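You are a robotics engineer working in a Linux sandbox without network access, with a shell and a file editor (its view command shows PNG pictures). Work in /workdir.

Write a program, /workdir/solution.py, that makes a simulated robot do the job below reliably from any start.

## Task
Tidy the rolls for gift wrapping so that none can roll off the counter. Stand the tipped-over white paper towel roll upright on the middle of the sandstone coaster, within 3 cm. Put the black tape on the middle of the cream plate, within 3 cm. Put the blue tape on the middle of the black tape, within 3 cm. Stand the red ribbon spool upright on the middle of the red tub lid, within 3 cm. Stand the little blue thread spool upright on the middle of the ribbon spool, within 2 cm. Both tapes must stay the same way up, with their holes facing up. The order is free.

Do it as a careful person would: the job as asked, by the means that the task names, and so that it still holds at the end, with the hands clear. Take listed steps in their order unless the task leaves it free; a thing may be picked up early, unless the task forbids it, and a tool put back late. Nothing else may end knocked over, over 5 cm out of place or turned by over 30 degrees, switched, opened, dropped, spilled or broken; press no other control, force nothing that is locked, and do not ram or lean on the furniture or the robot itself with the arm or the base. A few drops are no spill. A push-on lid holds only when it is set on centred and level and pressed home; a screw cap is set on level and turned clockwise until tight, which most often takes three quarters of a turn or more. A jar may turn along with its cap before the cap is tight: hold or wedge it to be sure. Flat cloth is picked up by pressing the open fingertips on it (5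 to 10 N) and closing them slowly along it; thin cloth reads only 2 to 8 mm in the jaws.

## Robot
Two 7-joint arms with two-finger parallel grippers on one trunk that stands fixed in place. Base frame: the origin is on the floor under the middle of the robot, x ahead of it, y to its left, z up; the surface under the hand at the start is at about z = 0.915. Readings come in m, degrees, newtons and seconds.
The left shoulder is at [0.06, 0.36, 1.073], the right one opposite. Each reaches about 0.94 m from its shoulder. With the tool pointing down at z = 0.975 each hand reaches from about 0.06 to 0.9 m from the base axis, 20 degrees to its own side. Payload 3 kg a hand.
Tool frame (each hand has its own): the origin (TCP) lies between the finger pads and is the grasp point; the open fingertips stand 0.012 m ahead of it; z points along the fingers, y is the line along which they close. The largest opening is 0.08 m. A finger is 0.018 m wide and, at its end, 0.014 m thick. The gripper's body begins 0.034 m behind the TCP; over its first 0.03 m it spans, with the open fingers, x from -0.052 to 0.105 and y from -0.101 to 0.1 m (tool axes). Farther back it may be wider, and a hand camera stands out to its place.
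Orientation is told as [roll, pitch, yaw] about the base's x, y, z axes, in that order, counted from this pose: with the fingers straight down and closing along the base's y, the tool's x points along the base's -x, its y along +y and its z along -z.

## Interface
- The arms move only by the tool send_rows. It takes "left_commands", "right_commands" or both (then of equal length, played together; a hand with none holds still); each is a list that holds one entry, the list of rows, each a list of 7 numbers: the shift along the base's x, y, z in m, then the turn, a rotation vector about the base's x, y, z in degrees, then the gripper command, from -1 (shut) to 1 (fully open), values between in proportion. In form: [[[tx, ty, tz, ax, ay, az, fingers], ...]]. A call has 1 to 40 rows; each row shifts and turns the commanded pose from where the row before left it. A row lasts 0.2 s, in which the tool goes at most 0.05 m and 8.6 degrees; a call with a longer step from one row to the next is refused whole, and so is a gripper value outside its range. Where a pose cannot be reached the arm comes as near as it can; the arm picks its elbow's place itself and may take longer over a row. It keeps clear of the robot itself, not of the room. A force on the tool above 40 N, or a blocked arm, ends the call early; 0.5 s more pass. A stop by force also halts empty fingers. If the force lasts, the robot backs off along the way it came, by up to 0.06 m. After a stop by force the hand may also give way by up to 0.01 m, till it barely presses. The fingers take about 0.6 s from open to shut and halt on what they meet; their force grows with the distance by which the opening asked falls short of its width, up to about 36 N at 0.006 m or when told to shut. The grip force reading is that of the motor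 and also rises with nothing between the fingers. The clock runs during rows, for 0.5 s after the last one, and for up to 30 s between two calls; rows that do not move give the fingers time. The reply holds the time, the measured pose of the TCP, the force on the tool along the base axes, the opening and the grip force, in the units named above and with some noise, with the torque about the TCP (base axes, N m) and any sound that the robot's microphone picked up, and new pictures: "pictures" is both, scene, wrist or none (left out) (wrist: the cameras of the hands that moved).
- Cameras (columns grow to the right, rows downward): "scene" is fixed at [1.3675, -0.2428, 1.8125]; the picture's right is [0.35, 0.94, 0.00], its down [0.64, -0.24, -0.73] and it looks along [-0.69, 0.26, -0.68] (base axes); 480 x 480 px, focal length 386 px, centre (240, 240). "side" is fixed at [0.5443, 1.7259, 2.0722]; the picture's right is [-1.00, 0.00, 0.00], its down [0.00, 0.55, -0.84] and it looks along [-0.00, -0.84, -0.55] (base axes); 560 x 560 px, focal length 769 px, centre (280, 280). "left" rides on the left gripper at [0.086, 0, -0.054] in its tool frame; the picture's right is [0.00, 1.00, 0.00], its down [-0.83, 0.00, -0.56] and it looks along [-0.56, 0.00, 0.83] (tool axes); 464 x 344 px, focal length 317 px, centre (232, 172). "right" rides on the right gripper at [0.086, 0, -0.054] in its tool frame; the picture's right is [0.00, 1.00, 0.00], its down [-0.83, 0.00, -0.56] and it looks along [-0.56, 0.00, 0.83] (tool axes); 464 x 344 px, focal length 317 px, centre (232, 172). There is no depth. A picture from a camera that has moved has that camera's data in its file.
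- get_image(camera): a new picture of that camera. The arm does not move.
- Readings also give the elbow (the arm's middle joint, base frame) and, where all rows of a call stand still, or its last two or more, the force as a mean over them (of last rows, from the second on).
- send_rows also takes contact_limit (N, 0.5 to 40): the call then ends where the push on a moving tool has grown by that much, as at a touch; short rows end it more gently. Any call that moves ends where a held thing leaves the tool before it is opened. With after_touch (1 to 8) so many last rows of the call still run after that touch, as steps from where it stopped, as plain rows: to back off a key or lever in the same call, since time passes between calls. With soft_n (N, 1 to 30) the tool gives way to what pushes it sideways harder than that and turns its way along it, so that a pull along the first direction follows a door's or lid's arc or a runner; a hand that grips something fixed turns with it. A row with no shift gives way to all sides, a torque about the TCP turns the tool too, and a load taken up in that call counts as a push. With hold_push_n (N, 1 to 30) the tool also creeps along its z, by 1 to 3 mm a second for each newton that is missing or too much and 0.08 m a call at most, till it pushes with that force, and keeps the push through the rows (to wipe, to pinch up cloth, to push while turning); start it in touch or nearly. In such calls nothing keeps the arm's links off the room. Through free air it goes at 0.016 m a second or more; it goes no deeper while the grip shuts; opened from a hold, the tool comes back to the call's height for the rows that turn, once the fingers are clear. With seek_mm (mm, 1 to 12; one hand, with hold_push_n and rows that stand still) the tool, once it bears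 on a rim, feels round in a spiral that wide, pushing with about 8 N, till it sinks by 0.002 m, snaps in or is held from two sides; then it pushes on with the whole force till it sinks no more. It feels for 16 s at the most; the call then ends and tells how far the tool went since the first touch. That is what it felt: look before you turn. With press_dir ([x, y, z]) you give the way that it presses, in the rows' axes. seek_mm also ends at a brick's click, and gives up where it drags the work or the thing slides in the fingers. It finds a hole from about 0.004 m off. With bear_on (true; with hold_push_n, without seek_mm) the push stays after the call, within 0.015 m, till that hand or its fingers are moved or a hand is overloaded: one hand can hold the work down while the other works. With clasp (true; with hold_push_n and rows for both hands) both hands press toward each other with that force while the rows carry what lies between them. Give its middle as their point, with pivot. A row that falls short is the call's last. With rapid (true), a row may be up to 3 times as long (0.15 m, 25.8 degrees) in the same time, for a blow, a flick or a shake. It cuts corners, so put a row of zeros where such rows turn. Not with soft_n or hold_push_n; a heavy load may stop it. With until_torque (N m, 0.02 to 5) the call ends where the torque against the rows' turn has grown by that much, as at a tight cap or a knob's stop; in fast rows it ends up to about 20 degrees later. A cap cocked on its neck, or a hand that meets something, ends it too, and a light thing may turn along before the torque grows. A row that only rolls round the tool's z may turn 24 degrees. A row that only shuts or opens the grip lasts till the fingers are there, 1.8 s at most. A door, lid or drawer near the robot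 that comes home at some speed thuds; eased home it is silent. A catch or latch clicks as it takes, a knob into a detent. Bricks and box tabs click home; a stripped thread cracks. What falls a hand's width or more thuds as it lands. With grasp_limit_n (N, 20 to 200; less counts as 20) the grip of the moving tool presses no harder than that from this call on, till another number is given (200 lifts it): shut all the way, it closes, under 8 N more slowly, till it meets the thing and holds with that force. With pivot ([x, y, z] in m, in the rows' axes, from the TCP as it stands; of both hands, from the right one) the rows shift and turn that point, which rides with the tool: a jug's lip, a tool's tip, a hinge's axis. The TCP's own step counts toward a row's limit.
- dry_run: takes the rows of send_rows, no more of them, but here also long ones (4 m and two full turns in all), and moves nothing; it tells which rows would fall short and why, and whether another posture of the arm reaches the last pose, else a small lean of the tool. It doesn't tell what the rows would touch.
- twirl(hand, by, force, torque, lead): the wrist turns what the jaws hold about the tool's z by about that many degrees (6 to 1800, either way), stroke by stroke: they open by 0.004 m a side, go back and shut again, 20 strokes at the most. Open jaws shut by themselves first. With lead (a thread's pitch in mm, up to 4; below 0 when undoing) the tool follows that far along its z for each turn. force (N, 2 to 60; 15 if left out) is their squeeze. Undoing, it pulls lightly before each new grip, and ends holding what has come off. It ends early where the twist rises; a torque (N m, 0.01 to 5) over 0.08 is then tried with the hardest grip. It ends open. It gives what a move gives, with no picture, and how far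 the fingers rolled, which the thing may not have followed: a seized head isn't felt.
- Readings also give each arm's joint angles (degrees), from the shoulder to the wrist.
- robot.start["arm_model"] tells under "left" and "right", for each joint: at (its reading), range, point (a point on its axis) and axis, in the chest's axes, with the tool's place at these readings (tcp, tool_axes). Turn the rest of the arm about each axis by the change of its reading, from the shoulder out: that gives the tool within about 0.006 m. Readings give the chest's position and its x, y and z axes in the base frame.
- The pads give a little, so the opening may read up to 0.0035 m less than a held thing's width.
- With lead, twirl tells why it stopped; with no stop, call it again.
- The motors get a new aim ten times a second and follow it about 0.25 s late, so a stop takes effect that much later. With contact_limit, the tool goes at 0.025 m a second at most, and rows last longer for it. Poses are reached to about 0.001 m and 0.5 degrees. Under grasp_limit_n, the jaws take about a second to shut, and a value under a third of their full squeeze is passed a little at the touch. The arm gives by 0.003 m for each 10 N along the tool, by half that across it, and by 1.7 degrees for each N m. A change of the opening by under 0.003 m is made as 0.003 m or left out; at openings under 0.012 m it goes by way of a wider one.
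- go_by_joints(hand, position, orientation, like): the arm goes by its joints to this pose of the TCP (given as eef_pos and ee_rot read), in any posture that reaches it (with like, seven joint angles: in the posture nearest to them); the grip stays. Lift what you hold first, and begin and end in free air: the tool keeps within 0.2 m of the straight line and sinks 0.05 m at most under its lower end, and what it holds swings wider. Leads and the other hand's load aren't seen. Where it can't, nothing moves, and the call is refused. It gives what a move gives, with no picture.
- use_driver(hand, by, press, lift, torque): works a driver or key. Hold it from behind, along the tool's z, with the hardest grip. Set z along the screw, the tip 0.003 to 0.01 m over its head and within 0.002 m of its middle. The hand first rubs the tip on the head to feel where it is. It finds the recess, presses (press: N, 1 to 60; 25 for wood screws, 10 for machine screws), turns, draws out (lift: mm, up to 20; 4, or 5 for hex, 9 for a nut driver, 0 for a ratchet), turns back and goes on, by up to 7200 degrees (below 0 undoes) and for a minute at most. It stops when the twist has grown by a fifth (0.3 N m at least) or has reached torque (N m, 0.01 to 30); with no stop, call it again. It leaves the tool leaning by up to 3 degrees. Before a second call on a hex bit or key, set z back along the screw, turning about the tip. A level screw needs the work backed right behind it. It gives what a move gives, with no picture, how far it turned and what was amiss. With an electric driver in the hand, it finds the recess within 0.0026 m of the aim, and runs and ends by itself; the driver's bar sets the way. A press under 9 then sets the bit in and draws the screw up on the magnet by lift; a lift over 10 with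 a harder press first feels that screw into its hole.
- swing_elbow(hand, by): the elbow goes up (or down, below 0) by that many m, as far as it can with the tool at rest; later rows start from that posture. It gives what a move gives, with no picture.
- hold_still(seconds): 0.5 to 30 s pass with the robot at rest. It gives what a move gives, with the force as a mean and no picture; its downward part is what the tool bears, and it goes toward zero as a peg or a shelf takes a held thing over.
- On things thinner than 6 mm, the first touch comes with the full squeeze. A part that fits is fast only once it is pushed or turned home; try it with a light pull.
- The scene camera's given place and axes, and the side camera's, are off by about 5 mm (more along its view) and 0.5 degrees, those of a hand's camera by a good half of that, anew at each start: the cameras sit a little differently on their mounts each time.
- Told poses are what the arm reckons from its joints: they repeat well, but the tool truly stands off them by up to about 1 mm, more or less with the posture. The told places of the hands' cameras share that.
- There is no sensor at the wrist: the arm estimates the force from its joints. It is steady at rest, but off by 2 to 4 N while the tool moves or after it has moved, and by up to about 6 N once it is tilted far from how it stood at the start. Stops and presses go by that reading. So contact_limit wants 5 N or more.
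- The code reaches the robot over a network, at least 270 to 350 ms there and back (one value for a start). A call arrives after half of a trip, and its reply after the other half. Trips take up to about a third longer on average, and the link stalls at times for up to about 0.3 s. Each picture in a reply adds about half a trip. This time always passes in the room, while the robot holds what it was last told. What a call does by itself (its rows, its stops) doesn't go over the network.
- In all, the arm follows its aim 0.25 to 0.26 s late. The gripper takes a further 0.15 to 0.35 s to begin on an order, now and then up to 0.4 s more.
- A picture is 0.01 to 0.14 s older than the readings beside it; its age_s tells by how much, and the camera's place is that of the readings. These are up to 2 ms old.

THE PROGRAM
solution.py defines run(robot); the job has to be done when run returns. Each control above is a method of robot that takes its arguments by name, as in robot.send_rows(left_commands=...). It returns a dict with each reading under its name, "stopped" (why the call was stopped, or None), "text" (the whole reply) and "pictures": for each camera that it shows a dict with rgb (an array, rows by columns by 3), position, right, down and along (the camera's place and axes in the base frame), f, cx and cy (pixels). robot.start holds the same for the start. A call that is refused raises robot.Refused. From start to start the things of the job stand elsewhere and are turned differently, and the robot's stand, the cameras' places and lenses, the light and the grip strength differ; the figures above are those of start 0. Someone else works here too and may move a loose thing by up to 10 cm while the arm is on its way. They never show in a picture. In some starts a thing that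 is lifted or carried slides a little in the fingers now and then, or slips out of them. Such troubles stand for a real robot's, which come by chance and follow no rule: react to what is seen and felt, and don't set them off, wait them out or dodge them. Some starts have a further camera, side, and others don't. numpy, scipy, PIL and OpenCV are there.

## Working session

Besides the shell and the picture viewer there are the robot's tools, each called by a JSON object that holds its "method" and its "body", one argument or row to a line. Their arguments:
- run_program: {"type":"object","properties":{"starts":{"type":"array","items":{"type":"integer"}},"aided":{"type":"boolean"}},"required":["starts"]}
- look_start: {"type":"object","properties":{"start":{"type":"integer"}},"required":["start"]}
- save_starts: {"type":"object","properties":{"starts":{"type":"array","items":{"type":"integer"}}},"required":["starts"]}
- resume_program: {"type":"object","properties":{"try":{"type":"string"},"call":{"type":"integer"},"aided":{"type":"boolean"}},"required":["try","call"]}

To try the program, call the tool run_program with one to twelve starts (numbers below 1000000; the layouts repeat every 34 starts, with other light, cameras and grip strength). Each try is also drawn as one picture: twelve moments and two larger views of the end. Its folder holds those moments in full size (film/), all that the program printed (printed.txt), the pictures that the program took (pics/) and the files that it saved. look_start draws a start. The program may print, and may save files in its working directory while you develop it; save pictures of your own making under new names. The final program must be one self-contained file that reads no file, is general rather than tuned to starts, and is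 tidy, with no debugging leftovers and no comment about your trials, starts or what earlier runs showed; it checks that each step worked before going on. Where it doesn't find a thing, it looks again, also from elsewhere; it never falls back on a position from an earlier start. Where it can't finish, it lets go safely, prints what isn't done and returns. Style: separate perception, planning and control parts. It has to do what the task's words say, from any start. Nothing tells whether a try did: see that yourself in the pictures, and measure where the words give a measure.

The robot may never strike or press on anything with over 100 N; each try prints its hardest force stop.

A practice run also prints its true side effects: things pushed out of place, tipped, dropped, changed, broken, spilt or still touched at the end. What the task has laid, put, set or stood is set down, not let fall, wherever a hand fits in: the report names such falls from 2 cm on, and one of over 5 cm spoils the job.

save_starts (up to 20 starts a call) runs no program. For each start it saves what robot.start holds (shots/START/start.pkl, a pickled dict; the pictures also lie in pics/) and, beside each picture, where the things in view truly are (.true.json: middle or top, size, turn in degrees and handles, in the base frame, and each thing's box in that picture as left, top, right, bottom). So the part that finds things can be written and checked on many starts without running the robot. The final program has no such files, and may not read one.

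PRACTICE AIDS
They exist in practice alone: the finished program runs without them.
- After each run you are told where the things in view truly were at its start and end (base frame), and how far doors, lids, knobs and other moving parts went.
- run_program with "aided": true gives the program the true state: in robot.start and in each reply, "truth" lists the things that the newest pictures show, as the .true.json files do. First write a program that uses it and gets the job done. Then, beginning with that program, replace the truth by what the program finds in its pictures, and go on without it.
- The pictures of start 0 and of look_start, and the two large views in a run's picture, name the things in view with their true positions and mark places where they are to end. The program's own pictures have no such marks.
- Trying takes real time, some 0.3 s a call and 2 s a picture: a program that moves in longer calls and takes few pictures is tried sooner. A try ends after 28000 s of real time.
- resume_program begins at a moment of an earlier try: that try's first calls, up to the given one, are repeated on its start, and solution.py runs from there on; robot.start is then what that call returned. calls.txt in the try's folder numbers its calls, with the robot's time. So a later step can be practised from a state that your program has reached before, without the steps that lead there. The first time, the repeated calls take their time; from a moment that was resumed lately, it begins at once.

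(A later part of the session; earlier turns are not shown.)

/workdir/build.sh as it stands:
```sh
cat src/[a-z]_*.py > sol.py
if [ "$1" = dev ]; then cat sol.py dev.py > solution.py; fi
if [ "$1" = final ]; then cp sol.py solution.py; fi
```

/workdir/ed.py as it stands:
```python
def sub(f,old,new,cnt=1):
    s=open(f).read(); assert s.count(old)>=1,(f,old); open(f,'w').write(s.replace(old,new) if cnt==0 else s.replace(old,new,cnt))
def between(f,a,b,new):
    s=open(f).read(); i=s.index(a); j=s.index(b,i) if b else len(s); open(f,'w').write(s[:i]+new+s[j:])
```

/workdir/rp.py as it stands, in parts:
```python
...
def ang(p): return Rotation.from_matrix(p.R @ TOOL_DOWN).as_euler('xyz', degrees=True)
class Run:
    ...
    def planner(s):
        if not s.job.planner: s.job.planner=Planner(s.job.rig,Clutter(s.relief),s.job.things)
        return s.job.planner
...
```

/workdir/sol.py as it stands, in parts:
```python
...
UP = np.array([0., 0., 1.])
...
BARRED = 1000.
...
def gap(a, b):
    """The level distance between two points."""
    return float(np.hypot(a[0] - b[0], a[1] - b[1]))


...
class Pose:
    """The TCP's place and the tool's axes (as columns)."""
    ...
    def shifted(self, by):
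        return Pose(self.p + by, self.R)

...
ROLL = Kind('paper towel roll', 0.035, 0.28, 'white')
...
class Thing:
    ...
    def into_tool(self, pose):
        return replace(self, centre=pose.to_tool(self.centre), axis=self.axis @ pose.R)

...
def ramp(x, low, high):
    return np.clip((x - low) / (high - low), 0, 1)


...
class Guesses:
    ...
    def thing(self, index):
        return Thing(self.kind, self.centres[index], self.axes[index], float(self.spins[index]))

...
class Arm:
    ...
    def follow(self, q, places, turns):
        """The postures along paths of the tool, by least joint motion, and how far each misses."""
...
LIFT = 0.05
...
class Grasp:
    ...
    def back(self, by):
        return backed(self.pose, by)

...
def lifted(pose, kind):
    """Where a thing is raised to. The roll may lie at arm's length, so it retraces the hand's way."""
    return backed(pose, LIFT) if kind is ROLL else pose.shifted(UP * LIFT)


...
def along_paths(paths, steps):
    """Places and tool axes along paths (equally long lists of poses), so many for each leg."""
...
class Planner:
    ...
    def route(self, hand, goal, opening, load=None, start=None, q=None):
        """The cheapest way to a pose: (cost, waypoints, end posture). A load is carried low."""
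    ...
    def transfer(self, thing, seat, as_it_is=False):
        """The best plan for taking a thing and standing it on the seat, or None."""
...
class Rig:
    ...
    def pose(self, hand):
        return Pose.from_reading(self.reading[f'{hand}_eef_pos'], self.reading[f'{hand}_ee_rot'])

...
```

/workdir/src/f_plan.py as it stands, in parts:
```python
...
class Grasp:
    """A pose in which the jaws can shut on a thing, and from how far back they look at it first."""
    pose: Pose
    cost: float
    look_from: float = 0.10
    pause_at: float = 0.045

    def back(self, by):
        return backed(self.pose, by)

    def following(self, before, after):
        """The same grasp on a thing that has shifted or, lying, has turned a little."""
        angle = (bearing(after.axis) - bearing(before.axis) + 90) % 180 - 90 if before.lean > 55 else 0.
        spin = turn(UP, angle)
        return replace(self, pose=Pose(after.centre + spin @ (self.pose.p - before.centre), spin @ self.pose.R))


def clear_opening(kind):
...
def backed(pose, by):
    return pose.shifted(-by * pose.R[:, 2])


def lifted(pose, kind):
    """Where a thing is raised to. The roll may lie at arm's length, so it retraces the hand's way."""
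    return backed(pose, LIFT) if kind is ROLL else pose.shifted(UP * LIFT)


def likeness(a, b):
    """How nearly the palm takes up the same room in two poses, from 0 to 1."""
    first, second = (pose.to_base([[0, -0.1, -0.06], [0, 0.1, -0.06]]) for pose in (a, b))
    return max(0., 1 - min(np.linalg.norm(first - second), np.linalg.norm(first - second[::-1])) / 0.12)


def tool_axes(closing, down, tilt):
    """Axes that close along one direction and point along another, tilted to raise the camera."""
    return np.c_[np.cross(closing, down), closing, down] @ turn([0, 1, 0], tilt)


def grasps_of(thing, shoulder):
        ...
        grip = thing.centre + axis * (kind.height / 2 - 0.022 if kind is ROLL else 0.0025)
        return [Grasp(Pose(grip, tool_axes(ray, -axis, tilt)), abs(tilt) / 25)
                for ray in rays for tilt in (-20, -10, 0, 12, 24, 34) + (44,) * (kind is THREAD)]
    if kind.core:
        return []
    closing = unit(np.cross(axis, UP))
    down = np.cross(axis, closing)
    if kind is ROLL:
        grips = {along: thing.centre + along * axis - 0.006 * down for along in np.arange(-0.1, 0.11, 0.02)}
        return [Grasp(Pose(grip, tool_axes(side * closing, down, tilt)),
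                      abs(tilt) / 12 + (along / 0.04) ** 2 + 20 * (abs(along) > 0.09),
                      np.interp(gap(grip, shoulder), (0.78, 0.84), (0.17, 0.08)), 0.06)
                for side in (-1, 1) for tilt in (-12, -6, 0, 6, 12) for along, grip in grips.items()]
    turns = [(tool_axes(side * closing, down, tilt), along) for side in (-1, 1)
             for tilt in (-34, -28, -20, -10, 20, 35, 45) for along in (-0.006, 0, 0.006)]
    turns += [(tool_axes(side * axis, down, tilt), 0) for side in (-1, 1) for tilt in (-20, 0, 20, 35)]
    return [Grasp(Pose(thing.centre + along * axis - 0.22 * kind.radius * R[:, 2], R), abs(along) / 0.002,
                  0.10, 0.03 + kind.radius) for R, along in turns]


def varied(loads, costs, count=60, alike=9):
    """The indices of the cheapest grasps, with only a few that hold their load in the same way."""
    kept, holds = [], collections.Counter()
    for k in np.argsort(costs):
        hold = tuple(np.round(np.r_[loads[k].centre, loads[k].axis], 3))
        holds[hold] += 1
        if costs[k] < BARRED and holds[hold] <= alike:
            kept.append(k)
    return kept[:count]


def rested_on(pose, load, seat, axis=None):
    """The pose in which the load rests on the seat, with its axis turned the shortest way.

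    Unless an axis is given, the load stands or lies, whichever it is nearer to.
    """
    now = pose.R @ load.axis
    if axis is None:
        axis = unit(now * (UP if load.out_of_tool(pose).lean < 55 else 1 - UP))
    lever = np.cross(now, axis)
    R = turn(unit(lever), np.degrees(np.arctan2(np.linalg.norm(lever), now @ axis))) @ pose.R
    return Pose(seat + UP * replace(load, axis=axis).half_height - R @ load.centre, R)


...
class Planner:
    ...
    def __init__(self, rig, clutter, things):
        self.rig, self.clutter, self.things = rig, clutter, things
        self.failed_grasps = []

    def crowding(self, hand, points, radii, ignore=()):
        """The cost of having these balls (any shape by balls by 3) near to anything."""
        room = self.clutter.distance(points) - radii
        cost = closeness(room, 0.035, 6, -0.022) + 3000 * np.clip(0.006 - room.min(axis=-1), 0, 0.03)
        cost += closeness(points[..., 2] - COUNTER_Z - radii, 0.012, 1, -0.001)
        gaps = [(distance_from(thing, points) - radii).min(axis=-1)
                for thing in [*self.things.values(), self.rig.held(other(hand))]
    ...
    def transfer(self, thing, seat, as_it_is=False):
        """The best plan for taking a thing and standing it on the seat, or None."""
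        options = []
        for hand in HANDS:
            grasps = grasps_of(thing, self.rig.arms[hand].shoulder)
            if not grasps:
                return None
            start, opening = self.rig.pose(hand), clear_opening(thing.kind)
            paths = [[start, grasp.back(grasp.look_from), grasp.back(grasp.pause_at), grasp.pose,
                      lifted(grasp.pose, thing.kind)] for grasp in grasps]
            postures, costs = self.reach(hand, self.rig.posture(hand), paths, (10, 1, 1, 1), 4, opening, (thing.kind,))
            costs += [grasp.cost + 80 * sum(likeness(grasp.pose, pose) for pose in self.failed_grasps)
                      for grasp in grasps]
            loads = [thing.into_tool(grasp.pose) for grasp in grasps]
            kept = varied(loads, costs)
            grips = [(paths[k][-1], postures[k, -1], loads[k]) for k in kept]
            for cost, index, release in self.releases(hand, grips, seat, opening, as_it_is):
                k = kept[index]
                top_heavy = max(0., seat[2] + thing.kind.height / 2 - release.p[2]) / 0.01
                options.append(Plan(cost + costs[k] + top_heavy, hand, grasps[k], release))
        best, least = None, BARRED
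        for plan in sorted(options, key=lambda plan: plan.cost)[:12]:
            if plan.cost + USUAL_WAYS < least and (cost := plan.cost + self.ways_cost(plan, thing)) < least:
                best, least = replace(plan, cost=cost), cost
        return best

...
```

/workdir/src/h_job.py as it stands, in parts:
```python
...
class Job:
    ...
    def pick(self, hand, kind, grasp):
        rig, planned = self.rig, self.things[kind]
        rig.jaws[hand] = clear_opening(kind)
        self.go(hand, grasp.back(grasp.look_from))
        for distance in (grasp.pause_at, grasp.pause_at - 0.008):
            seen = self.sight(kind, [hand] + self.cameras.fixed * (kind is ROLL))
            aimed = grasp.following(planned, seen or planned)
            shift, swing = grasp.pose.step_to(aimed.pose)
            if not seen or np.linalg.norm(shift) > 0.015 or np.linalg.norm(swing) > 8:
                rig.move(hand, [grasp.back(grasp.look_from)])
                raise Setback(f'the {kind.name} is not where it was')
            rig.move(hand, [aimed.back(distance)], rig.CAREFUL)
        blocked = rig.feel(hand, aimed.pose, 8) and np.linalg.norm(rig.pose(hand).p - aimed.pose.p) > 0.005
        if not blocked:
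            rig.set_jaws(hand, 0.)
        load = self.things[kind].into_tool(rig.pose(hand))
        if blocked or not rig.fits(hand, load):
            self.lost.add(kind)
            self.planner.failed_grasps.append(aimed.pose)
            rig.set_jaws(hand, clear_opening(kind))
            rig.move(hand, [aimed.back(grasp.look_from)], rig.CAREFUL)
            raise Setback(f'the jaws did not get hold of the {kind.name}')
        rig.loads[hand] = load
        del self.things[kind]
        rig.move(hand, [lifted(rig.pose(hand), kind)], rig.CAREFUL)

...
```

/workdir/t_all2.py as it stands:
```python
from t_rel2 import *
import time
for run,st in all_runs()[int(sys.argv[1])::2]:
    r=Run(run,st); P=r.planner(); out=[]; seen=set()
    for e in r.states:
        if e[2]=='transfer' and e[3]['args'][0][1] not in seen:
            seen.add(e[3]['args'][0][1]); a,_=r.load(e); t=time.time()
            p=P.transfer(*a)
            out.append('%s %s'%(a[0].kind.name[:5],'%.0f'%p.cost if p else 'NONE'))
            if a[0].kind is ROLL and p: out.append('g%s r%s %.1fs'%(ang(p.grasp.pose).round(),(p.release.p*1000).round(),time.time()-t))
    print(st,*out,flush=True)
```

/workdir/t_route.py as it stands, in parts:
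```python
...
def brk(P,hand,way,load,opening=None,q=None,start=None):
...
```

```bash
cd /workdir && cat > t_v.py <<'E'
from t_route import *
for run,st in (('008',29),('009',23)):
  r=Run(run,st); P=r.planner()
  e=[e for e in r.states if e[2]=='transfer' and e[3]['args'][0][1]==ROLL.name][0]
  (thing,seat),_=r.load(e); print(thing.centre,seat)
  wc=P.ways_cost
  def w(plan,th):
    c=wc(plan,th); print(plan.hand,round(plan.cost,1),round(c,1),plan.grasp.pose.p,ang(plan.grasp.pose).round(),plan.release.p,ang(plan.release).round()); return c
  P.ways_cost=w
  p=P.transfer(thing,seat)
  grasp,hand=p.grasp,p.hand
  above, raised = grasp.back(grasp.look_from), lifted(grasp.pose, thing.kind)
  c,_,q=P.route(hand,above,0.08); print('to',c)
  Q,_=P.rig.arms[hand].follow(q[None], *along_paths([[above, grasp.pose, raised]], (3, 1)))
  load=thing.into_tool(grasp.pose)
  c,way,_=P.route(hand,p.release.shifted(UP*LIFT),0.07,load,raised,Q[0,-1]); print(c); brk(P,hand,way,load,0.07,Q[0,-1],raised)
E
NEW=1 python t_v.py
```

```text
[ 0.869 -0.432  0.95 ] [ 0.47  -0.42   0.922]
right 3.0 41.6 [ 0.85  -0.427  0.956] [  0.  -6. -14.] [ 0.47  -0.414  1.082] [ 0. 84. 91.]
right 3.1 38.7 [ 0.85  -0.427  0.956] [  0.  -6. -14.] [ 0.468 -0.414  1.082] [  0.  84. 106.]
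right 3.5 39.5 [ 0.85  -0.427  0.956] [  0.  -6. -14.] [ 0.467 -0.414  1.082] [  0.  84. 121.]
right 4.0 1209.6 [ 0.869 -0.432  0.956] [  0.  -6. -14.] [ 0.47  -0.414  1.062] [ 0. 84. 91.]
right 4.1 1210.2 [ 0.869 -0.432  0.956] [  0.  -6. -14.] [ 0.468 -0.414  1.062] [  0.  84. 106.]
right 4.4 49.1 [ 0.889 -0.437  0.956] [  0.  12. 166.] [ 0.47  -0.414  1.082] [-180.   78.  -89.]
right 4.4 1189.7 [ 0.869 -0.432  0.956] [  0.   6. 166.] [ 0.47  -0.414  1.062] [-180.   84.  -89.]
right 4.5 55.0 [ 0.889 -0.437  0.956] [  0.  12. 166.] [ 0.468 -0.414  1.082] [-180.   78.  -74.]
right 4.5 1192.9 [ 0.869 -0.432  0.956] [  0.   6. 166.] [ 0.468 -0.414  1.062] [-180.   84.  -74.]
right 4.6 1211.2 [ 0.869 -0.432  0.956] [  0.  -6. -14.] [ 0.467 -0.414  1.062] [  0.  84. 121.]
right 4.8 64.0 [ 0.889 -0.437  0.956] [  0.  12. 166.] [ 0.467 -0.414  1.082] [-180.   78.  -59.]
right 4.9 1200.9 [ 0.869 -0.432  0.956] [  0.   6. 166.] [ 0.467 -0.414  1.062] [-180.   84.  -59.]
to 1.5623366787181867
37.12013843329355
  way [(844, -425, 1035), (663, -199, 1352), (468, -413, 1352), (468, -413, 1132)]
  strain    0    0    0    0    0    0    0    0    0    0    0    0    0    2    0    0    0    0    0    0    0    0    0    0
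  miss      0    0    0    0    0    0    0    0    0    0    0    0    0    1    0    0    0    0    0    0    0    0    0    0
  q4       58   57   55   62   67   69   70   70   68   65   59   51   39   34   48   63   77   92  107  120  133  141  147  151
  q1       -2   -2   -2    0    2    4    6    8   10   12   14   16   17   19   22   23   25   25   26   26   26   27   27   27
  clut     26   27   29   38   71   89  106  105  101   97   96   94   91   84   80   79   81   94  121  162  207  187  139   88
  oarm    597  597  598  587  565  547  533  521  511  502  495  474  467  453  443  439  443  455  468  475  493  500  516  527
  Lclut    15   15   15    5   19   55   68   79   99   99  106  128  138  136  118  115  124  138  126  130  145  102   89   85
  Lz       60   70   80  115  150  185  220  255  291  326  361  396  378  359  337  315  297  283  275  273  277  204  130   57
[ 0.92  -0.429  0.95 ] [ 0.7   -0.31   0.922]
right 11.2 62.3 [ 0.9   -0.424  0.956] [  0.  12. 166.] [ 0.695 -0.306  1.042] [-180.   78.  -44.]
right 13.7 20.1 [ 0.862 -0.414  0.956] [  0.   6. 166.] [ 0.694 -0.311  1.122] [  0. -84.  16.]
right 15.5 24.2 [ 0.862 -0.414  0.956] [  0.   6. 166.] [ 0.695 -0.306  1.002] [-180.   84.  -44.]
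right 17.8 23.2 [ 0.842 -0.409  0.956] [  0.   6. 166.] [ 0.695 -0.313  1.142] [  0. -84.  31.]
right 18.6 20.7 [ 0.842 -0.409  0.956] [  0.   6. 166.] [ 0.694 -0.311  1.142] [  0. -84.  16.]
right 22.4 68.0 [ 0.862 -0.414  0.956] [  0.   6. 166.] [ 0.695 -0.313  1.122] [  0. -84.  31.]
right 25.2 62.8 [ 0.842 -0.409  0.956] [  0.   6. 166.] [ 0.696 -0.314  1.142] [  0. -84.  46.]
to 2.139493622916231
17.921273622046094
  way [(856, -412, 1035), (891, -175, 1155), (694, -311, 1172), (694, -311, 1172)]
  strain    0    0    0    0    1    3    1    0    0    0    0    0    0    0    0    0    0    0    0    0    0    0    0    0
  miss      0    0    0    0    0    0    0    0    0    0    0    0    1    0    0    0    0    0    0    0    0    0    0    0
  q4       51   49   48   41   35   32   35   41   47   52   56   59   74   85   93   99  104  109  114  119  124  124  124  124
  q1       -2   -2   -2   -3   -3   -3   -3   -3   -2   -2   -1    1   -3   -7  -11  -15  -19  -21  -22  -23  -24  -24  -24  -24
  clut     32   36   42   49   48   48   48   61   76   74   74   58   71   76   76   53   35   28   27   37   50   50   50   50
  oarm    594  594  594  597  599  600  598  596  588  577  566  554  546  542  538  534  527  518  508  497  486  486  486  486
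  Lclut    14   14   14   11    8    9   14   21   22   28   29   29   36   46   55   54   29   18   13   18   29   29   29   29
  Lz       60   70   80   86   92   95   98   97   96   95   94   93   82   73   64   58   53   51   51   53   57   57   57   57
```

```bash
cd /workdir && python - <<'E'
from ed import *
f='src/f_plan.py'
between(f,'def lifted(','def likeness','')
sub(f,'''    """A pose in which the jaws can shut on a thing, and from how far back they look at it first."""
    pose: Pose
    cost: float
    look_from: float = 0.10
    pause_at: float = 0.045

    def back(self, by):
        return backed(self.pose, by)
''','''    """A pose in which the jaws can shut on a thing, and from how far back they look at it first.

    At full `stretch` of the arm, the lift has to retrace the way in which the hand came.
    """
    pose: Pose
    cost: float
    look_from: float = 0.10
    pause_at: float = 0.045
    stretch: float = 0.

    def back(self, by):
        return backed(self.pose, by)

    def lifted(self):
        return self.pose.shifted(LIFT * (UP - self.stretch * self.pose.R[:, 2] * [1, 1, 0]))
''')
between(f,"        grips = {along:","    turns = [(tool_axes(side * closing","""        grasps = []
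        for side, tilt, along in itertools.product((-1, 1), range(-12, 13, 6), np.linspace(-0.1, 0.1, 11)):
            pose = Pose(thing.centre + along * axis - 0.006 * down, tool_axes(side * closing, down, tilt))
            stretch = ramp(gap(pose.p, shoulder), 0.78, 0.84)
            cost = abs(tilt) / 12 + (along / 0.04) ** 2 + 20 * (abs(along) > 0.09)
            grasps.append(Grasp(pose, cost, 0.17 - 0.09 * stretch, 0.06, stretch))
        return grasps
""")
sub(f,"lifted(grasp.pose, thing.kind)","grasp.lifted()",0)
between(f,'def varied(','def rested_on','''def cheapest(costs, sorts, count, alike):
    """The indices of so many of the cheapest options that are not barred, few of them of one sort."""
    kept, taken = [], collections.Counter()
    for k in np.argsort(costs):
        taken[sorts[k]] += 1
        if costs[k] < BARRED and taken[sorts[k]] <= alike:
            kept.append(k)
    return kept[:count]


''')
sub(f,"            kept = varied(loads, costs)\n","            holds = [tuple(np.round(np.r_[load.centre, load.axis], 3)) for load in loads]\n            kept = cheapest(costs, holds, 60, 9)\n")
sub(f,"        for plan in sorted(options, key=lambda plan: plan.cost)[:12]:\n","        for k in cheapest([plan.cost for plan in options], [plan.grasp for plan in options], 10, 2):\n            plan = options[k]\n")
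sub('src/h_job.py',"lifted(rig.pose(hand), kind)","aimed.lifted()")
E
sh build.sh dev; export NEW=1; (python t_all2.py 0 > o0.txt &  python t_all2.py 1 > o1.txt; wait); cat o0.txt o1.txt
```

```text
13 black 14 blue  11 ribbo 13 threa 14 paper 14 g[  0.  -6. -14.] r[ 622. -235. 1062.] 13.5s
15 black 14 blue  12 ribbo 14 threa 13 paper 18 g[  0.  12. 166.] r[ 668. -241. 1082.] 7.1s
17 black 13 blue  12 ribbo 12 threa 12 paper 25 g[  0.  12. 166.] r[ 547. -340. 1082.] 13.8s
19 black 13 blue  11 ribbo 13 threa 12 paper 17 g[  0.  -6. -14.] r[ 434. -427. 1062.] 13.9s
21 black 14 blue  12 ribbo 11 threa 12 paper 40 g[  0.  12. 166.] r[ 507. -466. 1062.] 14.0s
23 black 13 blue  11 ribbo 12 threa 14 paper 32 g[  0.   6. 166.] r[ 695. -306. 1002.] 7.3s
25 black 13 blue  12 ribbo 12 threa 14 paper 17 g[ -0.  -6. -14.] r[ 456. -358. 1062.] 14.6s
27 black 13 blue  12 ribbo 13 threa 14 paper 17 g[  0.   6. 166.] r[ 631. -104. 1102.] 14.5s
29 black 14 blue  11 ribbo 13 threa 13 paper 24 g[  0.  -6. -14.] r[ 470. -414. 1082.] 14.3s
31 black 14 blue  16 ribbo 12 threa 15 paper 13 g[  0.  -6. -14.] r[ 619. -194. 1062.] 7.3s
33 black 16 blue  11 ribbo 11 threa 13 paper 28 g[  0.  12. 166.] r[ 419. -457. 1102.] 13.4s
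35 black 15 blue  14 ribbo 13 threa 12 paper 18 g[  0.   6. 166.] r[ 717. -224. 1122.] 1.8s
37 black 13 blue  11 ribbo 12 threa 14 paper 20 g[  0.   6. 166.] r[ 719. -243. 1142.] 5.9s
39 black 14 blue  13 ribbo 10 threa 13 paper 14 g[  0.   0. 166.] r[ 513. -200. 1102.] 16.0s
14 black 14 blue  11 ribbo 10 threa 13 paper 15 g[  0.   0. 166.] r[ 495. -181. 1062.] 13.9s
16 black 14 blue  12 ribbo 13 threa 12 paper 13 g[  0.  -6. -14.] r[ 537. -167. 1062.] 14.1s
18 black 13 blue  12 ribbo 13 threa 13 paper 13 g[  0.   0. 166.] r[ 590. -246. 1102.] 9.6s
20 black 14 blue  15 ribbo 12 threa 13 paper 16 g[ -0.  -6. -14.] r[ 567. -204. 1082.] 13.6s
22 black 14 blue  13 ribbo 13 threa 13 paper 18 g[  0.   6. 166.] r[ 680. -234. 1102.] 4.5s
24 black 15 blue  14 ribbo 11 threa 11 paper 12 g[  0.   0. -14.] r[ 567. -137. 1082.] 6.2s
26 black 14 blue  11 ribbo 13 threa 13 paper 14 g[  0.  -6. -14.] r[ 557. -103. 1082.] 14.0s
28 black 14 blue  14 ribbo 13 threa 12 paper 12 g[ -0.  -6. -14.] r[ 592. -166. 1062.] 12.9s
30 black 13 blue  11 ribbo 13 threa 12 paper 20 g[  0.   6. 166.] r[ 489. -385. 1082.] 14.1s
32 black 14 blue  12 ribbo 12 threa 14 paper 14 g[  0.   0. 166.] r[ 604. -258. 1102.] 14.6s
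34 black 14 blue  11 ribbo 14 threa 12 paper 14 g[  0.  -6. -14.] r[ 550. -100. 1062.] 13.8s
36 black 13 blue  12 ribbo 13 threa 15 paper 16 g[  0.  -6. -14.] r[ 620. -258. 1082.] 14.0s
38 black 13 blue  12 ribbo 12 threa 14 paper 17 g[  0.  -6. -14.] r[ 467. -404. 1082.] 14.3s
```

{"method": "run_program", "body": {
  "starts": [40,41,42,43,44,45,46,47,57,73,68,69],
  "aided": true
}}

```text
start 40: the program ran to its end; ended at 401 s after 205 calls; force stops 0; side effects: none; picture: runs/012_start40/film.png
truly, at the start (base frame, m): paper towel roll middle [0.819, -0.378, 0.951], turned 76.0 degrees; sandstone coaster middle [0.799, -0.228, 0.918], turned 165.0 degrees; duct tape middle [0.443, -0.241, 0.939], turned -155.0 degrees; side plate middle [0.388, 0.152, 0.924], turned -169.0 degrees; masking tape middle [0.598, 0.265, 0.927], turned -90.0 degrees; ribbon spool middle [0.55, 0.454, 0.935], turned -139.0 degrees; food tub lid middle [0.832, 0.563, 1.013], turned 135.0 degrees; thread spool middle [0.319, 0.645, 0.931], turned 52.0 degrees; gift box lid middle [0.642, 0.059, 1.174], turned -72.0 degrees; pink gift box middle [0.642, 0.059, 1.118], turned -72.0 degrees; gift box lid middle [0.638, 0.055, 1.038], turned -81.0 degrees; pink gift box middle [0.638, 0.055, 0.981], turned -81.0 degrees; balloons pack middle [0.82, 0.27, 1.024], turned -100.0 degrees; ribbed tumbler middle [0.6, -0.388, 0.989], turned -14.0 degrees; cake candles pack middle [0.806, 0.01, 1.008], turned -84.0 degrees; food tub middle [0.832, 0.563, 0.961], turned 135.0 degrees
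truly, at the end (base frame, m): paper towel roll middle [0.797, -0.23, 1.062], turned 44.0 degrees; sandstone coaster middle [0.799, -0.228, 0.918], turned 165.0 degrees; duct tape middle [0.388, 0.151, 0.945], turned -80.0 degrees; side plate middle [0.388, 0.152, 0.924], turned -169.0 degrees; masking tape middle [0.388, 0.151, 0.982], turned -119.0 degrees; ribbon spool middle [0.833, 0.562, 1.038], turned -124.0 degrees; food tub lid middle [0.832, 0.563, 1.013], turned 135.0 degrees; thread spool middle [0.831, 0.563, 1.074], turned -39.0 degrees; ribbed tumbler middle [0.355, -0.685, 1.001], turned -47.0 degrees; ribbed tumbler middle [0.6, -0.388, 0.989], turned -14.0 degrees
truly, parts that move: outlet test button slides from 0 (shut) to 2 (open) mm: -0 at the start, -0 to -0 on the way, -0 at the end; outlet reset button slides from 0 (shut) to 4 (open) mm: 0 at the start, 0 to 0 on the way, 0 at the end
Done: the black tape upright on the middle of the plate
Done: the blue tape upright on the middle of the black tape
Done: the ribbon spool upright on the middle of the tub lid
Done: the thread spool upright on the middle of the ribbon spool
Done: the paper towel roll upright on the middle of the coaster

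start 41: the program ran to its end; ended at 457 s after 231 calls; force stops 0; side effects: none; picture: runs/012_start41/film.png
truly, at the start (base frame, m): paper towel roll middle [0.819, -0.428, 0.951], turned 76.0 degrees; sandstone coaster middle [0.542, -0.288, 0.918], turned 59.0 degrees; duct tape middle [0.345, -0.141, 0.939], turned -83.0 degrees; side plate middle [0.381, 0.098, 0.924], turned -80.0 degrees; masking tape middle [0.532, 0.321, 0.927], turned -137.0 degrees; ribbon spool middle [0.361, 0.4, 0.935], turned -1.0 degrees; food tub lid middle [0.762, 0.519, 1.013], turned 105.0 degrees; thread spool middle [0.335, 0.5, 0.931], turned -173.0 degrees; gift box lid middle [0.642, 0.009, 1.174], turned -72.0 degrees; pink gift box middle [0.642, 0.009, 1.118], turned -72.0 degrees; gift box lid middle [0.638, 0.005, 1.038], turned -81.0 degrees; pink gift box middle [0.638, 0.005, 0.981], turned -81.0 degrees; food tub middle [0.762, 0.519, 0.961], turned 105.0 degrees; cake candles pack middle [0.806, -0.04, 1.008], turned -84.0 degrees; treat bags pack middle [0.855, -0.07, 1.02], turned -76.0 degrees; ribbed tumbler middle [0.6, -0.438, 0.989], turned -14.0 degrees
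truly, at the end (base frame, m): paper towel roll middle [0.54, -0.288, 1.062], turned -61.0 degrees; sandstone coaster middle [0.542, -0.288, 0.918], turned 59.0 degrees; duct tape middle [0.38, 0.095, 0.946], turned -9.0 degrees; side plate middle [0.381, 0.098, 0.924], turned -80.0 degrees; masking tape middle [0.381, 0.094, 0.982], turned -165.0 degrees; ribbon spool middle [0.763, 0.519, 1.038], turned -61.0 degrees; food tub lid middle [0.762, 0.519, 1.013], turned 105.0 degrees; thread spool middle [0.762, 0.519, 1.074], turned 97.0 degrees; ribbed tumbler middle [0.355, -0.735, 1.001], turned -47.0 degrees; ribbed tumbler middle [0.6, -0.438, 0.989], turned -14.0 degrees
68 s: the black tape is not where it was
105 s: the black tape is not where it was
Done: the black tape upright on the middle of the plate
Done: the blue tape upright on the middle of the black tape
Done: the ribbon spool upright on the middle of the tub lid
Done: the thread spool upright on the middle of the ribbon spool
Done: the paper towel roll upright on the middle of the coaster

start 42: the program ran to its end; ended at 401 s after 202 calls; force stops 0; side effects: none; picture: runs/012_start42/film.png
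truly, at the start (base frame, m): paper towel roll middle [0.819, -0.378, 0.951], turned 76.0 degrees; sandstone coaster middle [0.545, -0.198, 0.918], turned 112.0 degrees; duct tape middle [0.36, -0.131, 0.939], turned -112.0 degrees; side plate middle [0.416, 0.138, 0.924], turned 90.0 degrees; masking tape middle [0.566, 0.336, 0.927], turned -126.0 degrees; ribbon spool middle [0.458, 0.486, 0.935], turned -129.0 degrees; food tub lid middle [0.77, 0.576, 1.013], turned 128.0 degrees; thread spool middle [0.331, 0.447, 0.931], turned -16.0 degrees; gift box lid middle [0.642, 0.059, 1.174], turned -72.0 degrees; pink gift box middle [0.642, 0.059, 1.118], turned -72.0 degrees; gift box lid middle [0.638, 0.055, 1.038], turned -81.0 degrees; pink gift box middle [0.638, 0.055, 0.981], turned -81.0 degrees; cake candles pack middle [0.806, 0.01, 1.008], turned -84.0 degrees; treat bags pack middle [0.855, -0.02, 1.02], turned -76.0 degrees; streamers pack middle [0.857, 0.141, 1.036], turned -90.0 degrees; paper straws pack middle [0.92, -0.005, 1.041], turned -94.0 degrees
truly, at the end (base frame, m): paper towel roll middle [0.542, -0.2, 1.062], turned -45.0 degrees; sandstone coaster middle [0.545, -0.198, 0.918], turned 112.0 degrees; duct tape middle [0.416, 0.138, 0.945], turned -53.0 degrees; side plate middle [0.416, 0.138, 0.924], turned 90.0 degrees; masking tape middle [0.418, 0.137, 0.982], turned -155.0 degrees; ribbon spool middle [0.769, 0.577, 1.038], turned -113.0 degrees; food tub lid middle [0.77, 0.576, 1.013], turned 128.0 degrees; thread spool middle [0.769, 0.578, 1.074], turned -106.0 degrees; ribbed tumbler middle [0.355, -0.685, 1.001], turned -47.0 degrees; ribbed tumbler middle [0.6, -0.388, 0.989], turned -14.0 degrees
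truly, parts that move: outlet test button slides from 0 (shut) to 2 (open) mm: -0 at the start, -0 to -0 on the way, -0 at the end; outlet reset button slides from 0 (shut) to 4 (open) mm: 0 at the start, 0 to 0 on the way, 0 at the end
Done: the black tape upright on the middle of the plate
Done: the blue tape upright on the middle of the black tape
Done: the ribbon spool upright on the middle of the tub lid
Done: the thread spool upright on the middle of the ribbon spool
Done: the paper towel roll upright on the middle of the coaster

start 43: the program ran to its end; ended at 383 s after 206 calls; force stops 0; side effects: none; picture: runs/012_start43/film.png
truly, at the start (base frame, m): paper towel roll middle [0.819, -0.478, 0.951], turned 76.0 degrees; sandstone coaster middle [0.643, -0.316, 0.918], turned -130.0 degrees; duct tape middle [0.417, -0.271, 0.939], turned 0.0 degrees; side plate middle [0.41, -0.021, 0.924], turned -28.0 degrees; masking tape middle [0.61, 0.219, 0.927], turned -169.0 degrees; ribbon spool middle [0.419, 0.448, 0.935], turned 84.0 degrees; food tub lid middle [0.857, 0.405, 1.013], turned -47.0 degrees; thread spool middle [0.483, 0.373, 0.931], turned -17.0 degrees; gift box lid middle [0.642, -0.041, 1.174], turned -72.0 degrees; pink gift box middle [0.642, -0.041, 1.118], turned -72.0 degrees; gift box lid middle [0.638, -0.045, 1.038], turned -81.0 degrees; pink gift box middle [0.638, -0.045, 0.981], turned -81.0 degrees; cake candles pack middle [0.806, -0.09, 1.008], turned -84.0 degrees; treat bags pack middle [0.855, -0.12, 1.02], turned -76.0 degrees; ribbed tumbler middle [0.6, -0.488, 0.989], turned -14.0 degrees; paper straws pack middle [0.92, -0.105, 1.041], turned -94.0 degrees
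truly, at the end (base frame, m): paper towel roll middle [0.643, -0.316, 1.062], turned -30.0 degrees; sandstone coaster middle [0.643, -0.316, 0.918], turned -130.0 degrees; duct tape middle [0.414, -0.022, 0.946], turned 10.0 degrees; side plate middle [0.41, -0.021, 0.924], turned -27.0 degrees; masking tape middle [0.416, -0.021, 0.983], turned 147.0 degrees; ribbon spool middle [0.857, 0.407, 1.038], turned 113.0 degrees; food tub lid middle [0.857, 0.405, 1.013], turned -47.0 degrees; thread spool middle [0.856, 0.409, 1.074], turned 103.0 degrees; ribbed tumbler middle [0.6, -0.488, 0.989], turned -14.0 degrees
Done: the black tape upright on the middle of the plate
Done: the blue tape upright on the middle of the black tape
Done: the ribbon spool upright on the middle of the tub lid
Done: the thread spool upright on the middle of the ribbon spool
Done: the paper towel roll upright on the middle of the coaster

start 44: the program ran to its end; ended at 400 s after 209 calls; force stops 0; side effects: none; picture: runs/012_start44/film.png
truly, at the start (base frame, m): paper towel roll middle [0.869, -0.478, 0.951], turned 76.0 degrees; sandstone coaster middle [0.454, -0.432, 0.918], turned 100.0 degrees; duct tape middle [0.411, -0.185, 0.939], turned 161.0 degrees; side plate middle [0.444, 0.008, 0.924], turned 177.0 degrees; masking tape middle [0.607, 0.197, 0.927], turned 83.0 degrees; ribbon spool middle [0.534, 0.479, 0.935], turned -120.0 degrees; food tub lid middle [0.889, 0.431, 1.013], turned -151.0 degrees; thread spool middle [0.408, 0.323, 0.931], turned 6.0 degrees; gift box lid middle [0.692, -0.041, 1.174], turned -72.0 degrees; pink gift box middle [0.692, -0.041, 1.118], turned -72.0 degrees; gift box lid middle [0.688, -0.045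, 1.038], turned -81.0 degrees; pink gift box middle [0.688, -0.045, 0.981], turned -81.0 degrees; ribbed tumbler middle [0.65, -0.488, 0.989], turned -14.0 degrees; cake candles pack middle [0.856, -0.09, 1.008], turned -84.0 degrees; treat bags pack middle [0.905, -0.12, 1.02], turned -76.0 degrees; balloons pack middle [0.87, 0.17, 1.024], turned -100.0 degrees
truly, at the end (base frame, m): paper towel roll middle [0.454, -0.435, 1.062], turned 44.0 degrees; sandstone coaster middle [0.454, -0.432, 0.918], turned 100.0 degrees; duct tape middle [0.444, 0.009, 0.946], turned -138.0 degrees; side plate middle [0.444, 0.008, 0.924], turned 177.0 degrees; masking tape middle [0.445, 0.008, 0.982], turned 57.0 degrees; ribbon spool middle [0.888, 0.431, 1.038], turned -134.0 degrees; food tub lid middle [0.889, 0.431, 1.013], turned -151.0 degrees; thread spool middle [0.89, 0.432, 1.074], turned 110.0 degrees
113 s: the blue tape is not where it was
Done: the black tape upright on the middle of the plate
Done: the blue tape upright on the middle of the black tape
Done: the ribbon spool upright on the middle of the tub lid
Done: the thread spool upright on the middle of the ribbon spool
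Done: the paper towel roll upright on the middle of the coaster

start 45: the program ran to its end; ended at 393 s after 201 calls; force stops 0; side effects: none; picture: runs/012_start45/film.png
truly, at the start (base frame, m): paper towel roll middle [0.819, -0.478, 0.951], turned 76.0 degrees; sandstone coaster middle [0.617, -0.292, 0.918], turned 129.0 degrees; duct tape middle [0.371, -0.238, 0.939], turned -38.0 degrees; side plate middle [0.394, -0.016, 0.924], turned -176.0 degrees; masking tape middle [0.514, 0.204, 0.927], turned 92.0 degrees; ribbon spool middle [0.401, 0.396, 0.935], turned -132.0 degrees; food tub lid middle [0.849, 0.493, 1.013], turned 46.0 degrees; thread spool middle [0.518, 0.449, 0.931], turned 1.0 degrees; gift box lid middle [0.642, -0.041, 1.174], turned -72.0 degrees; pink gift box middle [0.642, -0.041, 1.118], turned -72.0 degrees; gift box lid middle [0.638, -0.045, 1.038], turned -81.0 degrees; pink gift box middle [0.638, -0.045, 0.981], turned -81.0 degrees; cake candles pack middle [0.806, -0.09, 1.008], turned -84.0 degrees; treat bags pack middle [0.855, -0.12, 1.02], turned -76.0 degrees; streamers pack middle [0.857, 0.04, 1.036], turned -90.0 degrees; paper straws pack middle [0.92, -0.105, 1.041], turned -94.0 degrees
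truly, at the end (base frame, m): paper towel roll middle [0.617, -0.294, 1.062], turned 14.0 degrees; sandstone coaster middle [0.617, -0.292, 0.918], turned 129.0 degrees; duct tape middle [0.394, -0.015, 0.945], turned 5.0 degrees; side plate middle [0.394, -0.016, 0.924], turned -176.0 degrees; masking tape middle [0.393, -0.016, 0.982], turned 78.0 degrees; ribbon spool middle [0.85, 0.492, 1.038], turned 123.0 degrees; food tub lid middle [0.849, 0.493, 1.013], turned 46.0 degrees; thread spool middle [0.851, 0.492, 1.074], turned -74.0 degrees; ribbed tumbler middle [0.6, -0.488, 0.989], turned -14.0 degrees
Done: the black tape upright on the middle of the plate
Done: the blue tape upright on the middle of the black tape
Done: the ribbon spool upright on the middle of the tub lid
Done: the thread spool upright on the middle of the ribbon spool
Done: the paper towel roll upright on the middle of the coaster

start 46: the program ran to its end; ended at 455 s after 225 calls; force stops 0; side effects: none; picture: runs/012_start46/film.png
truly, at the start (base frame, m): paper towel roll middle [0.819, -0.428, 0.951], turned 76.0 degrees; sandstone coaster middle [0.564, -0.188, 0.918], turned -147.0 degrees; duct tape middle [0.407, -0.327, 0.939], turned -160.0 degrees; side plate middle [0.391, 0.077, 0.924], turned 99.0 degrees; masking tape middle [0.529, 0.291, 0.927], turned 52.0 degrees; ribbon spool middle [0.401, 0.264, 0.935], turned -85.0 degrees; food tub lid middle [0.762, 0.533, 1.013], turned -74.0 degrees; thread spool middle [0.615, 0.456, 0.931], turned 47.0 degrees; gift box lid middle [0.642, 0.009, 1.174], turned -72.0 degrees; pink gift box middle [0.642, 0.009, 1.118], turned -72.0 degrees; gift box lid middle [0.638, 0.005, 1.038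], turned -81.0 degrees; balloons pack middle [0.82, 0.22, 1.024], turned -100.0 degrees; ribbed tumbler middle [0.6, -0.438, 0.989], turned -14.0 degrees; pink gift box middle [0.638, 0.005, 0.981], turned -81.0 degrees; cake candles pack middle [0.806, -0.04, 1.008], turned -84.0 degrees; treat bags pack middle [0.855, -0.07, 1.02], turned -76.0 degrees
truly, at the end (base frame, m): paper towel roll middle [0.564, -0.189, 1.062], turned 29.0 degrees; sandstone coaster middle [0.564, -0.188, 0.918], turned -147.0 degrees; duct tape middle [0.39, 0.077, 0.945], turned -70.0 degrees; side plate middle [0.391, 0.077, 0.924], turned 99.0 degrees; masking tape middle [0.39, 0.079, 0.982], turned 19.0 degrees; ribbon spool middle [0.761, 0.533, 1.038], turned -115.0 degrees; food tub lid middle [0.762, 0.533, 1.013], turned -74.0 degrees; thread spool middle [0.76, 0.534, 1.074], turned 47.0 degrees; ribbed tumbler middle [0.355, -0.735, 1.001], turned -47.0 degrees; ribbed tumbler middle [0.6, -0.438, 0.989], turned -14.0 degrees
306 s: the paper towel roll is not where it was
337 s: the paper towel roll is not where it was
Done: the black tape upright on the middle of the plate
Done: the blue tape upright on the middle of the black tape
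Done: the ribbon spool upright on the middle of the tub lid
Done: the thread spool upright on the middle of the ribbon spool
Done: the paper towel roll upright on the middle of the coaster

start 47: the program ran to its end; ended at 492 s after 244 calls; force stops 0; side effects: none; picture: runs/012_start47/film.png
truly, at the start (base frame, m): paper towel roll middle [0.819, -0.478, 0.951], turned 76.0 degrees; sandstone coaster middle [0.627, -0.23, 0.918], turned 0.0 degrees; duct tape middle [0.402, -0.377, 0.939], turned -118.0 degrees; side plate middle [0.425, 0.007, 0.924], turned 155.0 degrees; masking tape middle [0.519, 0.306, 0.927], turned 2.0 degrees; ribbon spool middle [0.393, 0.5, 0.935], turned -22.0 degrees; food tub lid middle [0.842, 0.405, 1.013], turned -147.0 degrees; thread spool middle [0.394, 0.308, 0.931], turned -83.0 degrees; gift box lid middle [0.642, -0.041, 1.174], turned -72.0 degrees; pink gift box middle [0.642, -0.041, 1.118], turned -72.0 degrees; gift box lid middle [0.638, -0.045, 1.038], turned -81.0 degrees; pink gift box middle [0.638, -0.045, 0.981], turned -81.0 degrees; cake candles pack middle [0.806, -0.09, 1.008], turned -84.0 degrees; treat bags pack middle [0.855, -0.12, 1.02], turned -76.0 degrees; ribbed tumbler middle [0.6, -0.488, 0.989], turned -14.0 degrees; balloons pack middle [0.82, 0.17, 1.024], turned -100.0 degrees
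truly, at the end (base frame, m): paper towel roll middle [0.625, -0.229, 1.062], turned 14.0 degrees; sandstone coaster middle [0.627, -0.23, 0.918], turned 0.0 degrees; duct tape middle [0.424, 0.007, 0.945], turned -131.0 degrees; side plate middle [0.425, 0.007, 0.924], turned 155.0 degrees; masking tape middle [0.421, 0.006, 0.982], turned -42.0 degrees; ribbon spool middle [0.842, 0.404, 1.038], turned 23.0 degrees; food tub lid middle [0.842, 0.405, 1.013], turned -147.0 degrees; thread spool middle [0.84, 0.405, 1.074], turned 21.0 degrees; ribbed tumbler middle [0.6, -0.488, 0.989], turned -14.0 degrees
128 s: the blue tape slipped
166 s: the blue tape slipped
379 s: there is no way to move the thread spool
379 s: there is no way to move the thread spool
379 s: there is no way to move the thread spool
379 s: there is no way to move the thread spool
379 s: there is no way to move the thread spool
379 s: there is no way to move the thread spool
379 s: there is no way to move the thread spool
Done: the black tape upright on the middle of the plate
Done: the blue tape upright on the middle of the black tape
Done: the ribbon spool upright on the middle of the tub lid
NOT done: the thread spool upright on the middle of the ribbon spool
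Done: the paper towel roll upright on the middle of the coaster

start 57: the program ran to its end; ended at 392 s after 215 calls; force stops 0; side effects: none; picture: runs/012_start57/film.png
truly, at the start (base frame, m): paper towel roll middle [0.919, -0.428, 0.951], turned 76.0 degrees; sandstone coaster middle [0.7, -0.309, 0.918], turned 87.0 degrees; duct tape middle [0.56, -0.071, 0.939], turned -97.0 degrees; side plate middle [0.488, 0.132, 0.924], turned 176.0 degrees; masking tape middle [0.55, 0.347, 0.927], turned -157.0 degrees; ribbon spool middle [0.493, 0.534, 0.935], turned -54.0 degrees; food tub lid middle [0.872, 0.464, 1.013], turned -179.0 degrees; thread spool middle [0.668, 0.429, 0.931], turned -57.0 degrees; gift box lid middle [0.742, 0.009, 1.174], turned -72.0 degrees; pink gift box middle [0.742, 0.009, 1.118], turned -72.0 degrees; gift box lid middle [0.738, 0.005, 1.038], turned -81.0 degrees; pink gift box middle [0.738, 0.005, 0.981], turned -81.0 degrees; ribbed tumbler middle [0.7, -0.438, 0.989], turned -14.0 degrees; cake candles pack middle [0.906, -0.04, 1.008], turned -84.0 degrees
truly, at the end (base frame, m): paper towel roll middle [0.699, -0.309, 1.062], turned 0.0 degrees; sandstone coaster middle [0.7, -0.309, 0.918], turned 87.0 degrees; duct tape middle [0.488, 0.133, 0.946], turned -65.0 degrees; side plate middle [0.488, 0.132, 0.924], turned 176.0 degrees; masking tape middle [0.488, 0.135, 0.982], turned -176.0 degrees; ribbon spool middle [0.87, 0.466, 1.038], turned -83.0 degrees; food tub lid middle [0.872, 0.464, 1.013], turned -179.0 degrees; thread spool middle [0.87, 0.467, 1.074], turned -42.0 degrees; ribbed tumbler middle [0.455, -0.735, 1.001], turned -47.0 degrees
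truly, parts that move: end cabinet drawer slides from 0 (shut) to 420 (open) mm: 0 at the start, 0 to 0 on the way, 0 at the end
161 s: the ribbon spool is not where it was
Done: the black tape upright on the middle of the plate
Done: the blue tape upright on the middle of the black tape
Done: the ribbon spool upright on the middle of the tub lid
Done: the thread spool upright on the middle of the ribbon spool
Done: the paper towel roll upright on the middle of the coaster

start 73: the program ran to its end; ended at 423 s after 219 calls; force stops 0; side effects: none; picture: runs/012_start73/film.png
truly, at the start (base frame, m): paper towel roll middle [0.819, -0.478, 0.951], turned 76.0 degrees; sandstone coaster middle [0.515, -0.194, 0.918], turned -167.0 degrees; duct tape middle [0.404, -0.334, 0.939], turned -91.0 degrees; side plate middle [0.404, 0.061, 0.924], turned 136.0 degrees; masking tape middle [0.641, 0.2, 0.927], turned 84.0 degrees; ribbon spool middle [0.473, 0.379, 0.935], turned 175.0 degrees; food tub lid middle [0.719, 0.434, 1.013], turned -145.0 degrees; thread spool middle [0.327, 0.398, 0.931], turned -22.0 degrees; gift box lid middle [0.642, -0.041, 1.174], turned -72.0 degrees; pink gift box middle [0.642, -0.041, 1.118], turned -72.0 degrees; gift box lid middle [0.638, -0.045, 1.038], turned -81.0 degrees; pink gift box middle [0.638, -0.045, 0.981], turned -81.0 degrees; food tub middle [0.719, 0.434, 0.961], turned -145.0 degrees; balloons pack middle [0.82, 0.17, 1.024], turned -100.0 degrees; cake candles pack middle [0.806, -0.09, 1.008], turned -84.0 degrees
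truly, at the end (base frame, m): paper towel roll middle [0.516, -0.195, 1.062], turned 44.0 degrees; sandstone coaster middle [0.515, -0.194, 0.918], turned -167.0 degrees; duct tape middle [0.404, 0.062, 0.946], turned -27.0 degrees; side plate middle [0.404, 0.061, 0.924], turned 136.0 degrees; masking tape middle [0.405, 0.063, 0.982], turned 70.0 degrees; ribbon spool middle [0.719, 0.434, 1.038], turned 175.0 degrees; food tub lid middle [0.719, 0.434, 1.013], turned -145.0 degrees; thread spool middle [0.719, 0.433, 1.074], turned 69.0 degrees; ribbed tumbler middle [0.6, -0.488, 0.989], turned -14.0 degrees
282 s: the thread spool is not where it was
Done: the black tape upright on the middle of the plate
Done: the blue tape upright on the middle of the black tape
Done: the ribbon spool upright on the middle of the tub lid
Done: the thread spool upright on the middle of the ribbon spool
Done: the paper towel roll upright on the middle of the coaster

start 68: the program ran to its end; ended at 402 s after 201 calls; force stops 0; side effects: none; picture: runs/012_start68/film.png
truly, at the start (base frame, m): paper towel roll middle [0.819, -0.378, 0.951], turned 76.0 degrees; sandstone coaster middle [0.552, -0.095, 0.918], turned -82.0 degrees; duct tape middle [0.361, -0.105, 0.939], turned 157.0 degrees; side plate middle [0.389, 0.087, 0.924], turned 3.0 degrees; masking tape middle [0.542, 0.344, 0.927], turned 27.0 degrees; ribbon spool middle [0.376, 0.29, 0.935], turned -176.0 degrees; food tub lid middle [0.816, 0.546, 1.013], turned -117.0 degrees; thread spool middle [0.618, 0.486, 0.931], turned 126.0 degrees; gift box lid middle [0.642, 0.059, 1.174], turned -72.0 degrees; pink gift box middle [0.642, 0.059, 1.118], turned -72.0 degrees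; gift box lid middle [0.638, 0.055, 1.038], turned -81.0 degrees; pink gift box middle [0.638, 0.055, 0.981], turned -81.0 degrees; balloons pack middle [0.82, 0.27, 1.024], turned -100.0 degrees; cake candles pack middle [0.806, 0.01, 1.008], turned -84.0 degrees; treat bags pack middle [0.855, -0.02, 1.02], turned -76.0 degrees; party napkins pack middle [0.9, 0.245, 1.049], turned -82.0 degrees
truly, at the end (base frame, m): paper towel roll middle [0.553, -0.094, 1.062], turned 46.0 degrees; sandstone coaster middle [0.552, -0.095, 0.918], turned -82.0 degrees; duct tape middle [0.389, 0.088, 0.946], turned -142.0 degrees; side plate middle [0.389, 0.087, 0.924], turned 3.0 degrees; masking tape middle [0.39, 0.088, 0.982], turned -3.0 degrees; ribbon spool middle [0.817, 0.544, 1.038], turned 124.0 degrees; food tub lid middle [0.816, 0.546, 1.013], turned -116.0 degrees; thread spool middle [0.819, 0.546, 1.074], turned 140.0 degrees; ribbed tumbler middle [0.355, -0.685, 1.001], turned -47.0 degrees; ribbed tumbler middle [0.6, -0.388, 0.989], turned -14.0 degrees
truly, parts that move: outlet test button slides from 0 (shut) to 2 (open) mm: -0 at the start, -0 to -0 on the way, -0 at the end; outlet reset button slides from 0 (shut) to 4 (open) mm: 0 at the start, 0 to 0 on the way, 0 at the end
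Done: the black tape upright on the middle of the plate
Done: the blue tape upright on the middle of the black tape
Done: the ribbon spool upright on the middle of the tub lid
Done: the thread spool upright on the middle of the ribbon spool
Done: the paper towel roll upright on the middle of the coaster

start 69: the program ran to its end; ended at 406 s after 209 calls; force stops 0; side effects: none; picture: runs/012_start69/film.png
truly, at the start (base frame, m): paper towel roll middle [0.769, -0.378, 0.951], turned 76.0 degrees; sandstone coaster middle [0.721, -0.218, 0.918], turned 13.0 degrees; duct tape middle [0.329, -0.251, 0.939], turned -66.0 degrees; side plate middle [0.321, 0.122, 0.924], turned 169.0 degrees; masking tape middle [0.576, 0.259, 0.927], turned 111.0 degrees; ribbon spool middle [0.367, 0.309, 0.935], turned -163.0 degrees; food tub lid middle [0.713, 0.584, 1.013], turned 64.0 degrees; thread spool middle [0.474, 0.35, 0.931], turned -18.0 degrees; gift box lid middle [0.592, 0.059, 1.174], turned -72.0 degrees; pink gift box middle [0.592, 0.059, 1.118], turned -72.0 degrees; gift box lid middle [0.588, 0.055, 1.038], turned -81.0 degrees; cake candles pack middle [0.756, 0.01, 1.008], turned -84.0 degrees; treat bags pack middle [0.805, -0.02, 1.02], turned -76.0 degrees; pink gift box middle [0.588, 0.055, 0.981], turned -81.0 degrees; paper straws pack middle [0.87, -0.005, 1.041], turned -94.0 degrees; streamers pack middle [0.807, 0.14, 1.036], turned -90.0 degrees
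truly, at the end (base frame, m): paper towel roll middle [0.723, -0.221, 1.062], turned 89.0 degrees; sandstone coaster middle [0.721, -0.218, 0.918], turned 13.0 degrees; duct tape middle [0.321, 0.121, 0.946], turned 39.0 degrees; side plate middle [0.321, 0.122, 0.924], turned 169.0 degrees; masking tape middle [0.322, 0.12, 0.982], turned 38.0 degrees; ribbon spool middle [0.713, 0.586, 1.038], turned -58.0 degrees; food tub lid middle [0.713, 0.584, 1.013], turned 64.0 degrees; thread spool middle [0.713, 0.587, 1.074], turned 10.0 degrees; ribbed tumbler middle [0.305, -0.685, 1.001], turned -47.0 degrees; ribbed tumbler middle [0.55, -0.388, 0.989], turned -14.0 degrees
truly, parts that move: outlet reset button slides from 0 (shut) to 4 (open) mm: 0 at the start, 0 to 0 on the way, 0 at the end
246 s: the thread spool is not where it was
Done: the black tape upright on the middle of the plate
Done: the blue tape upright on the middle of the black tape
Done: the ribbon spool upright on the middle of the tub lid
Done: the thread spool upright on the middle of the ribbon spool
Done: the paper towel roll upright on the middle of the coaster
```

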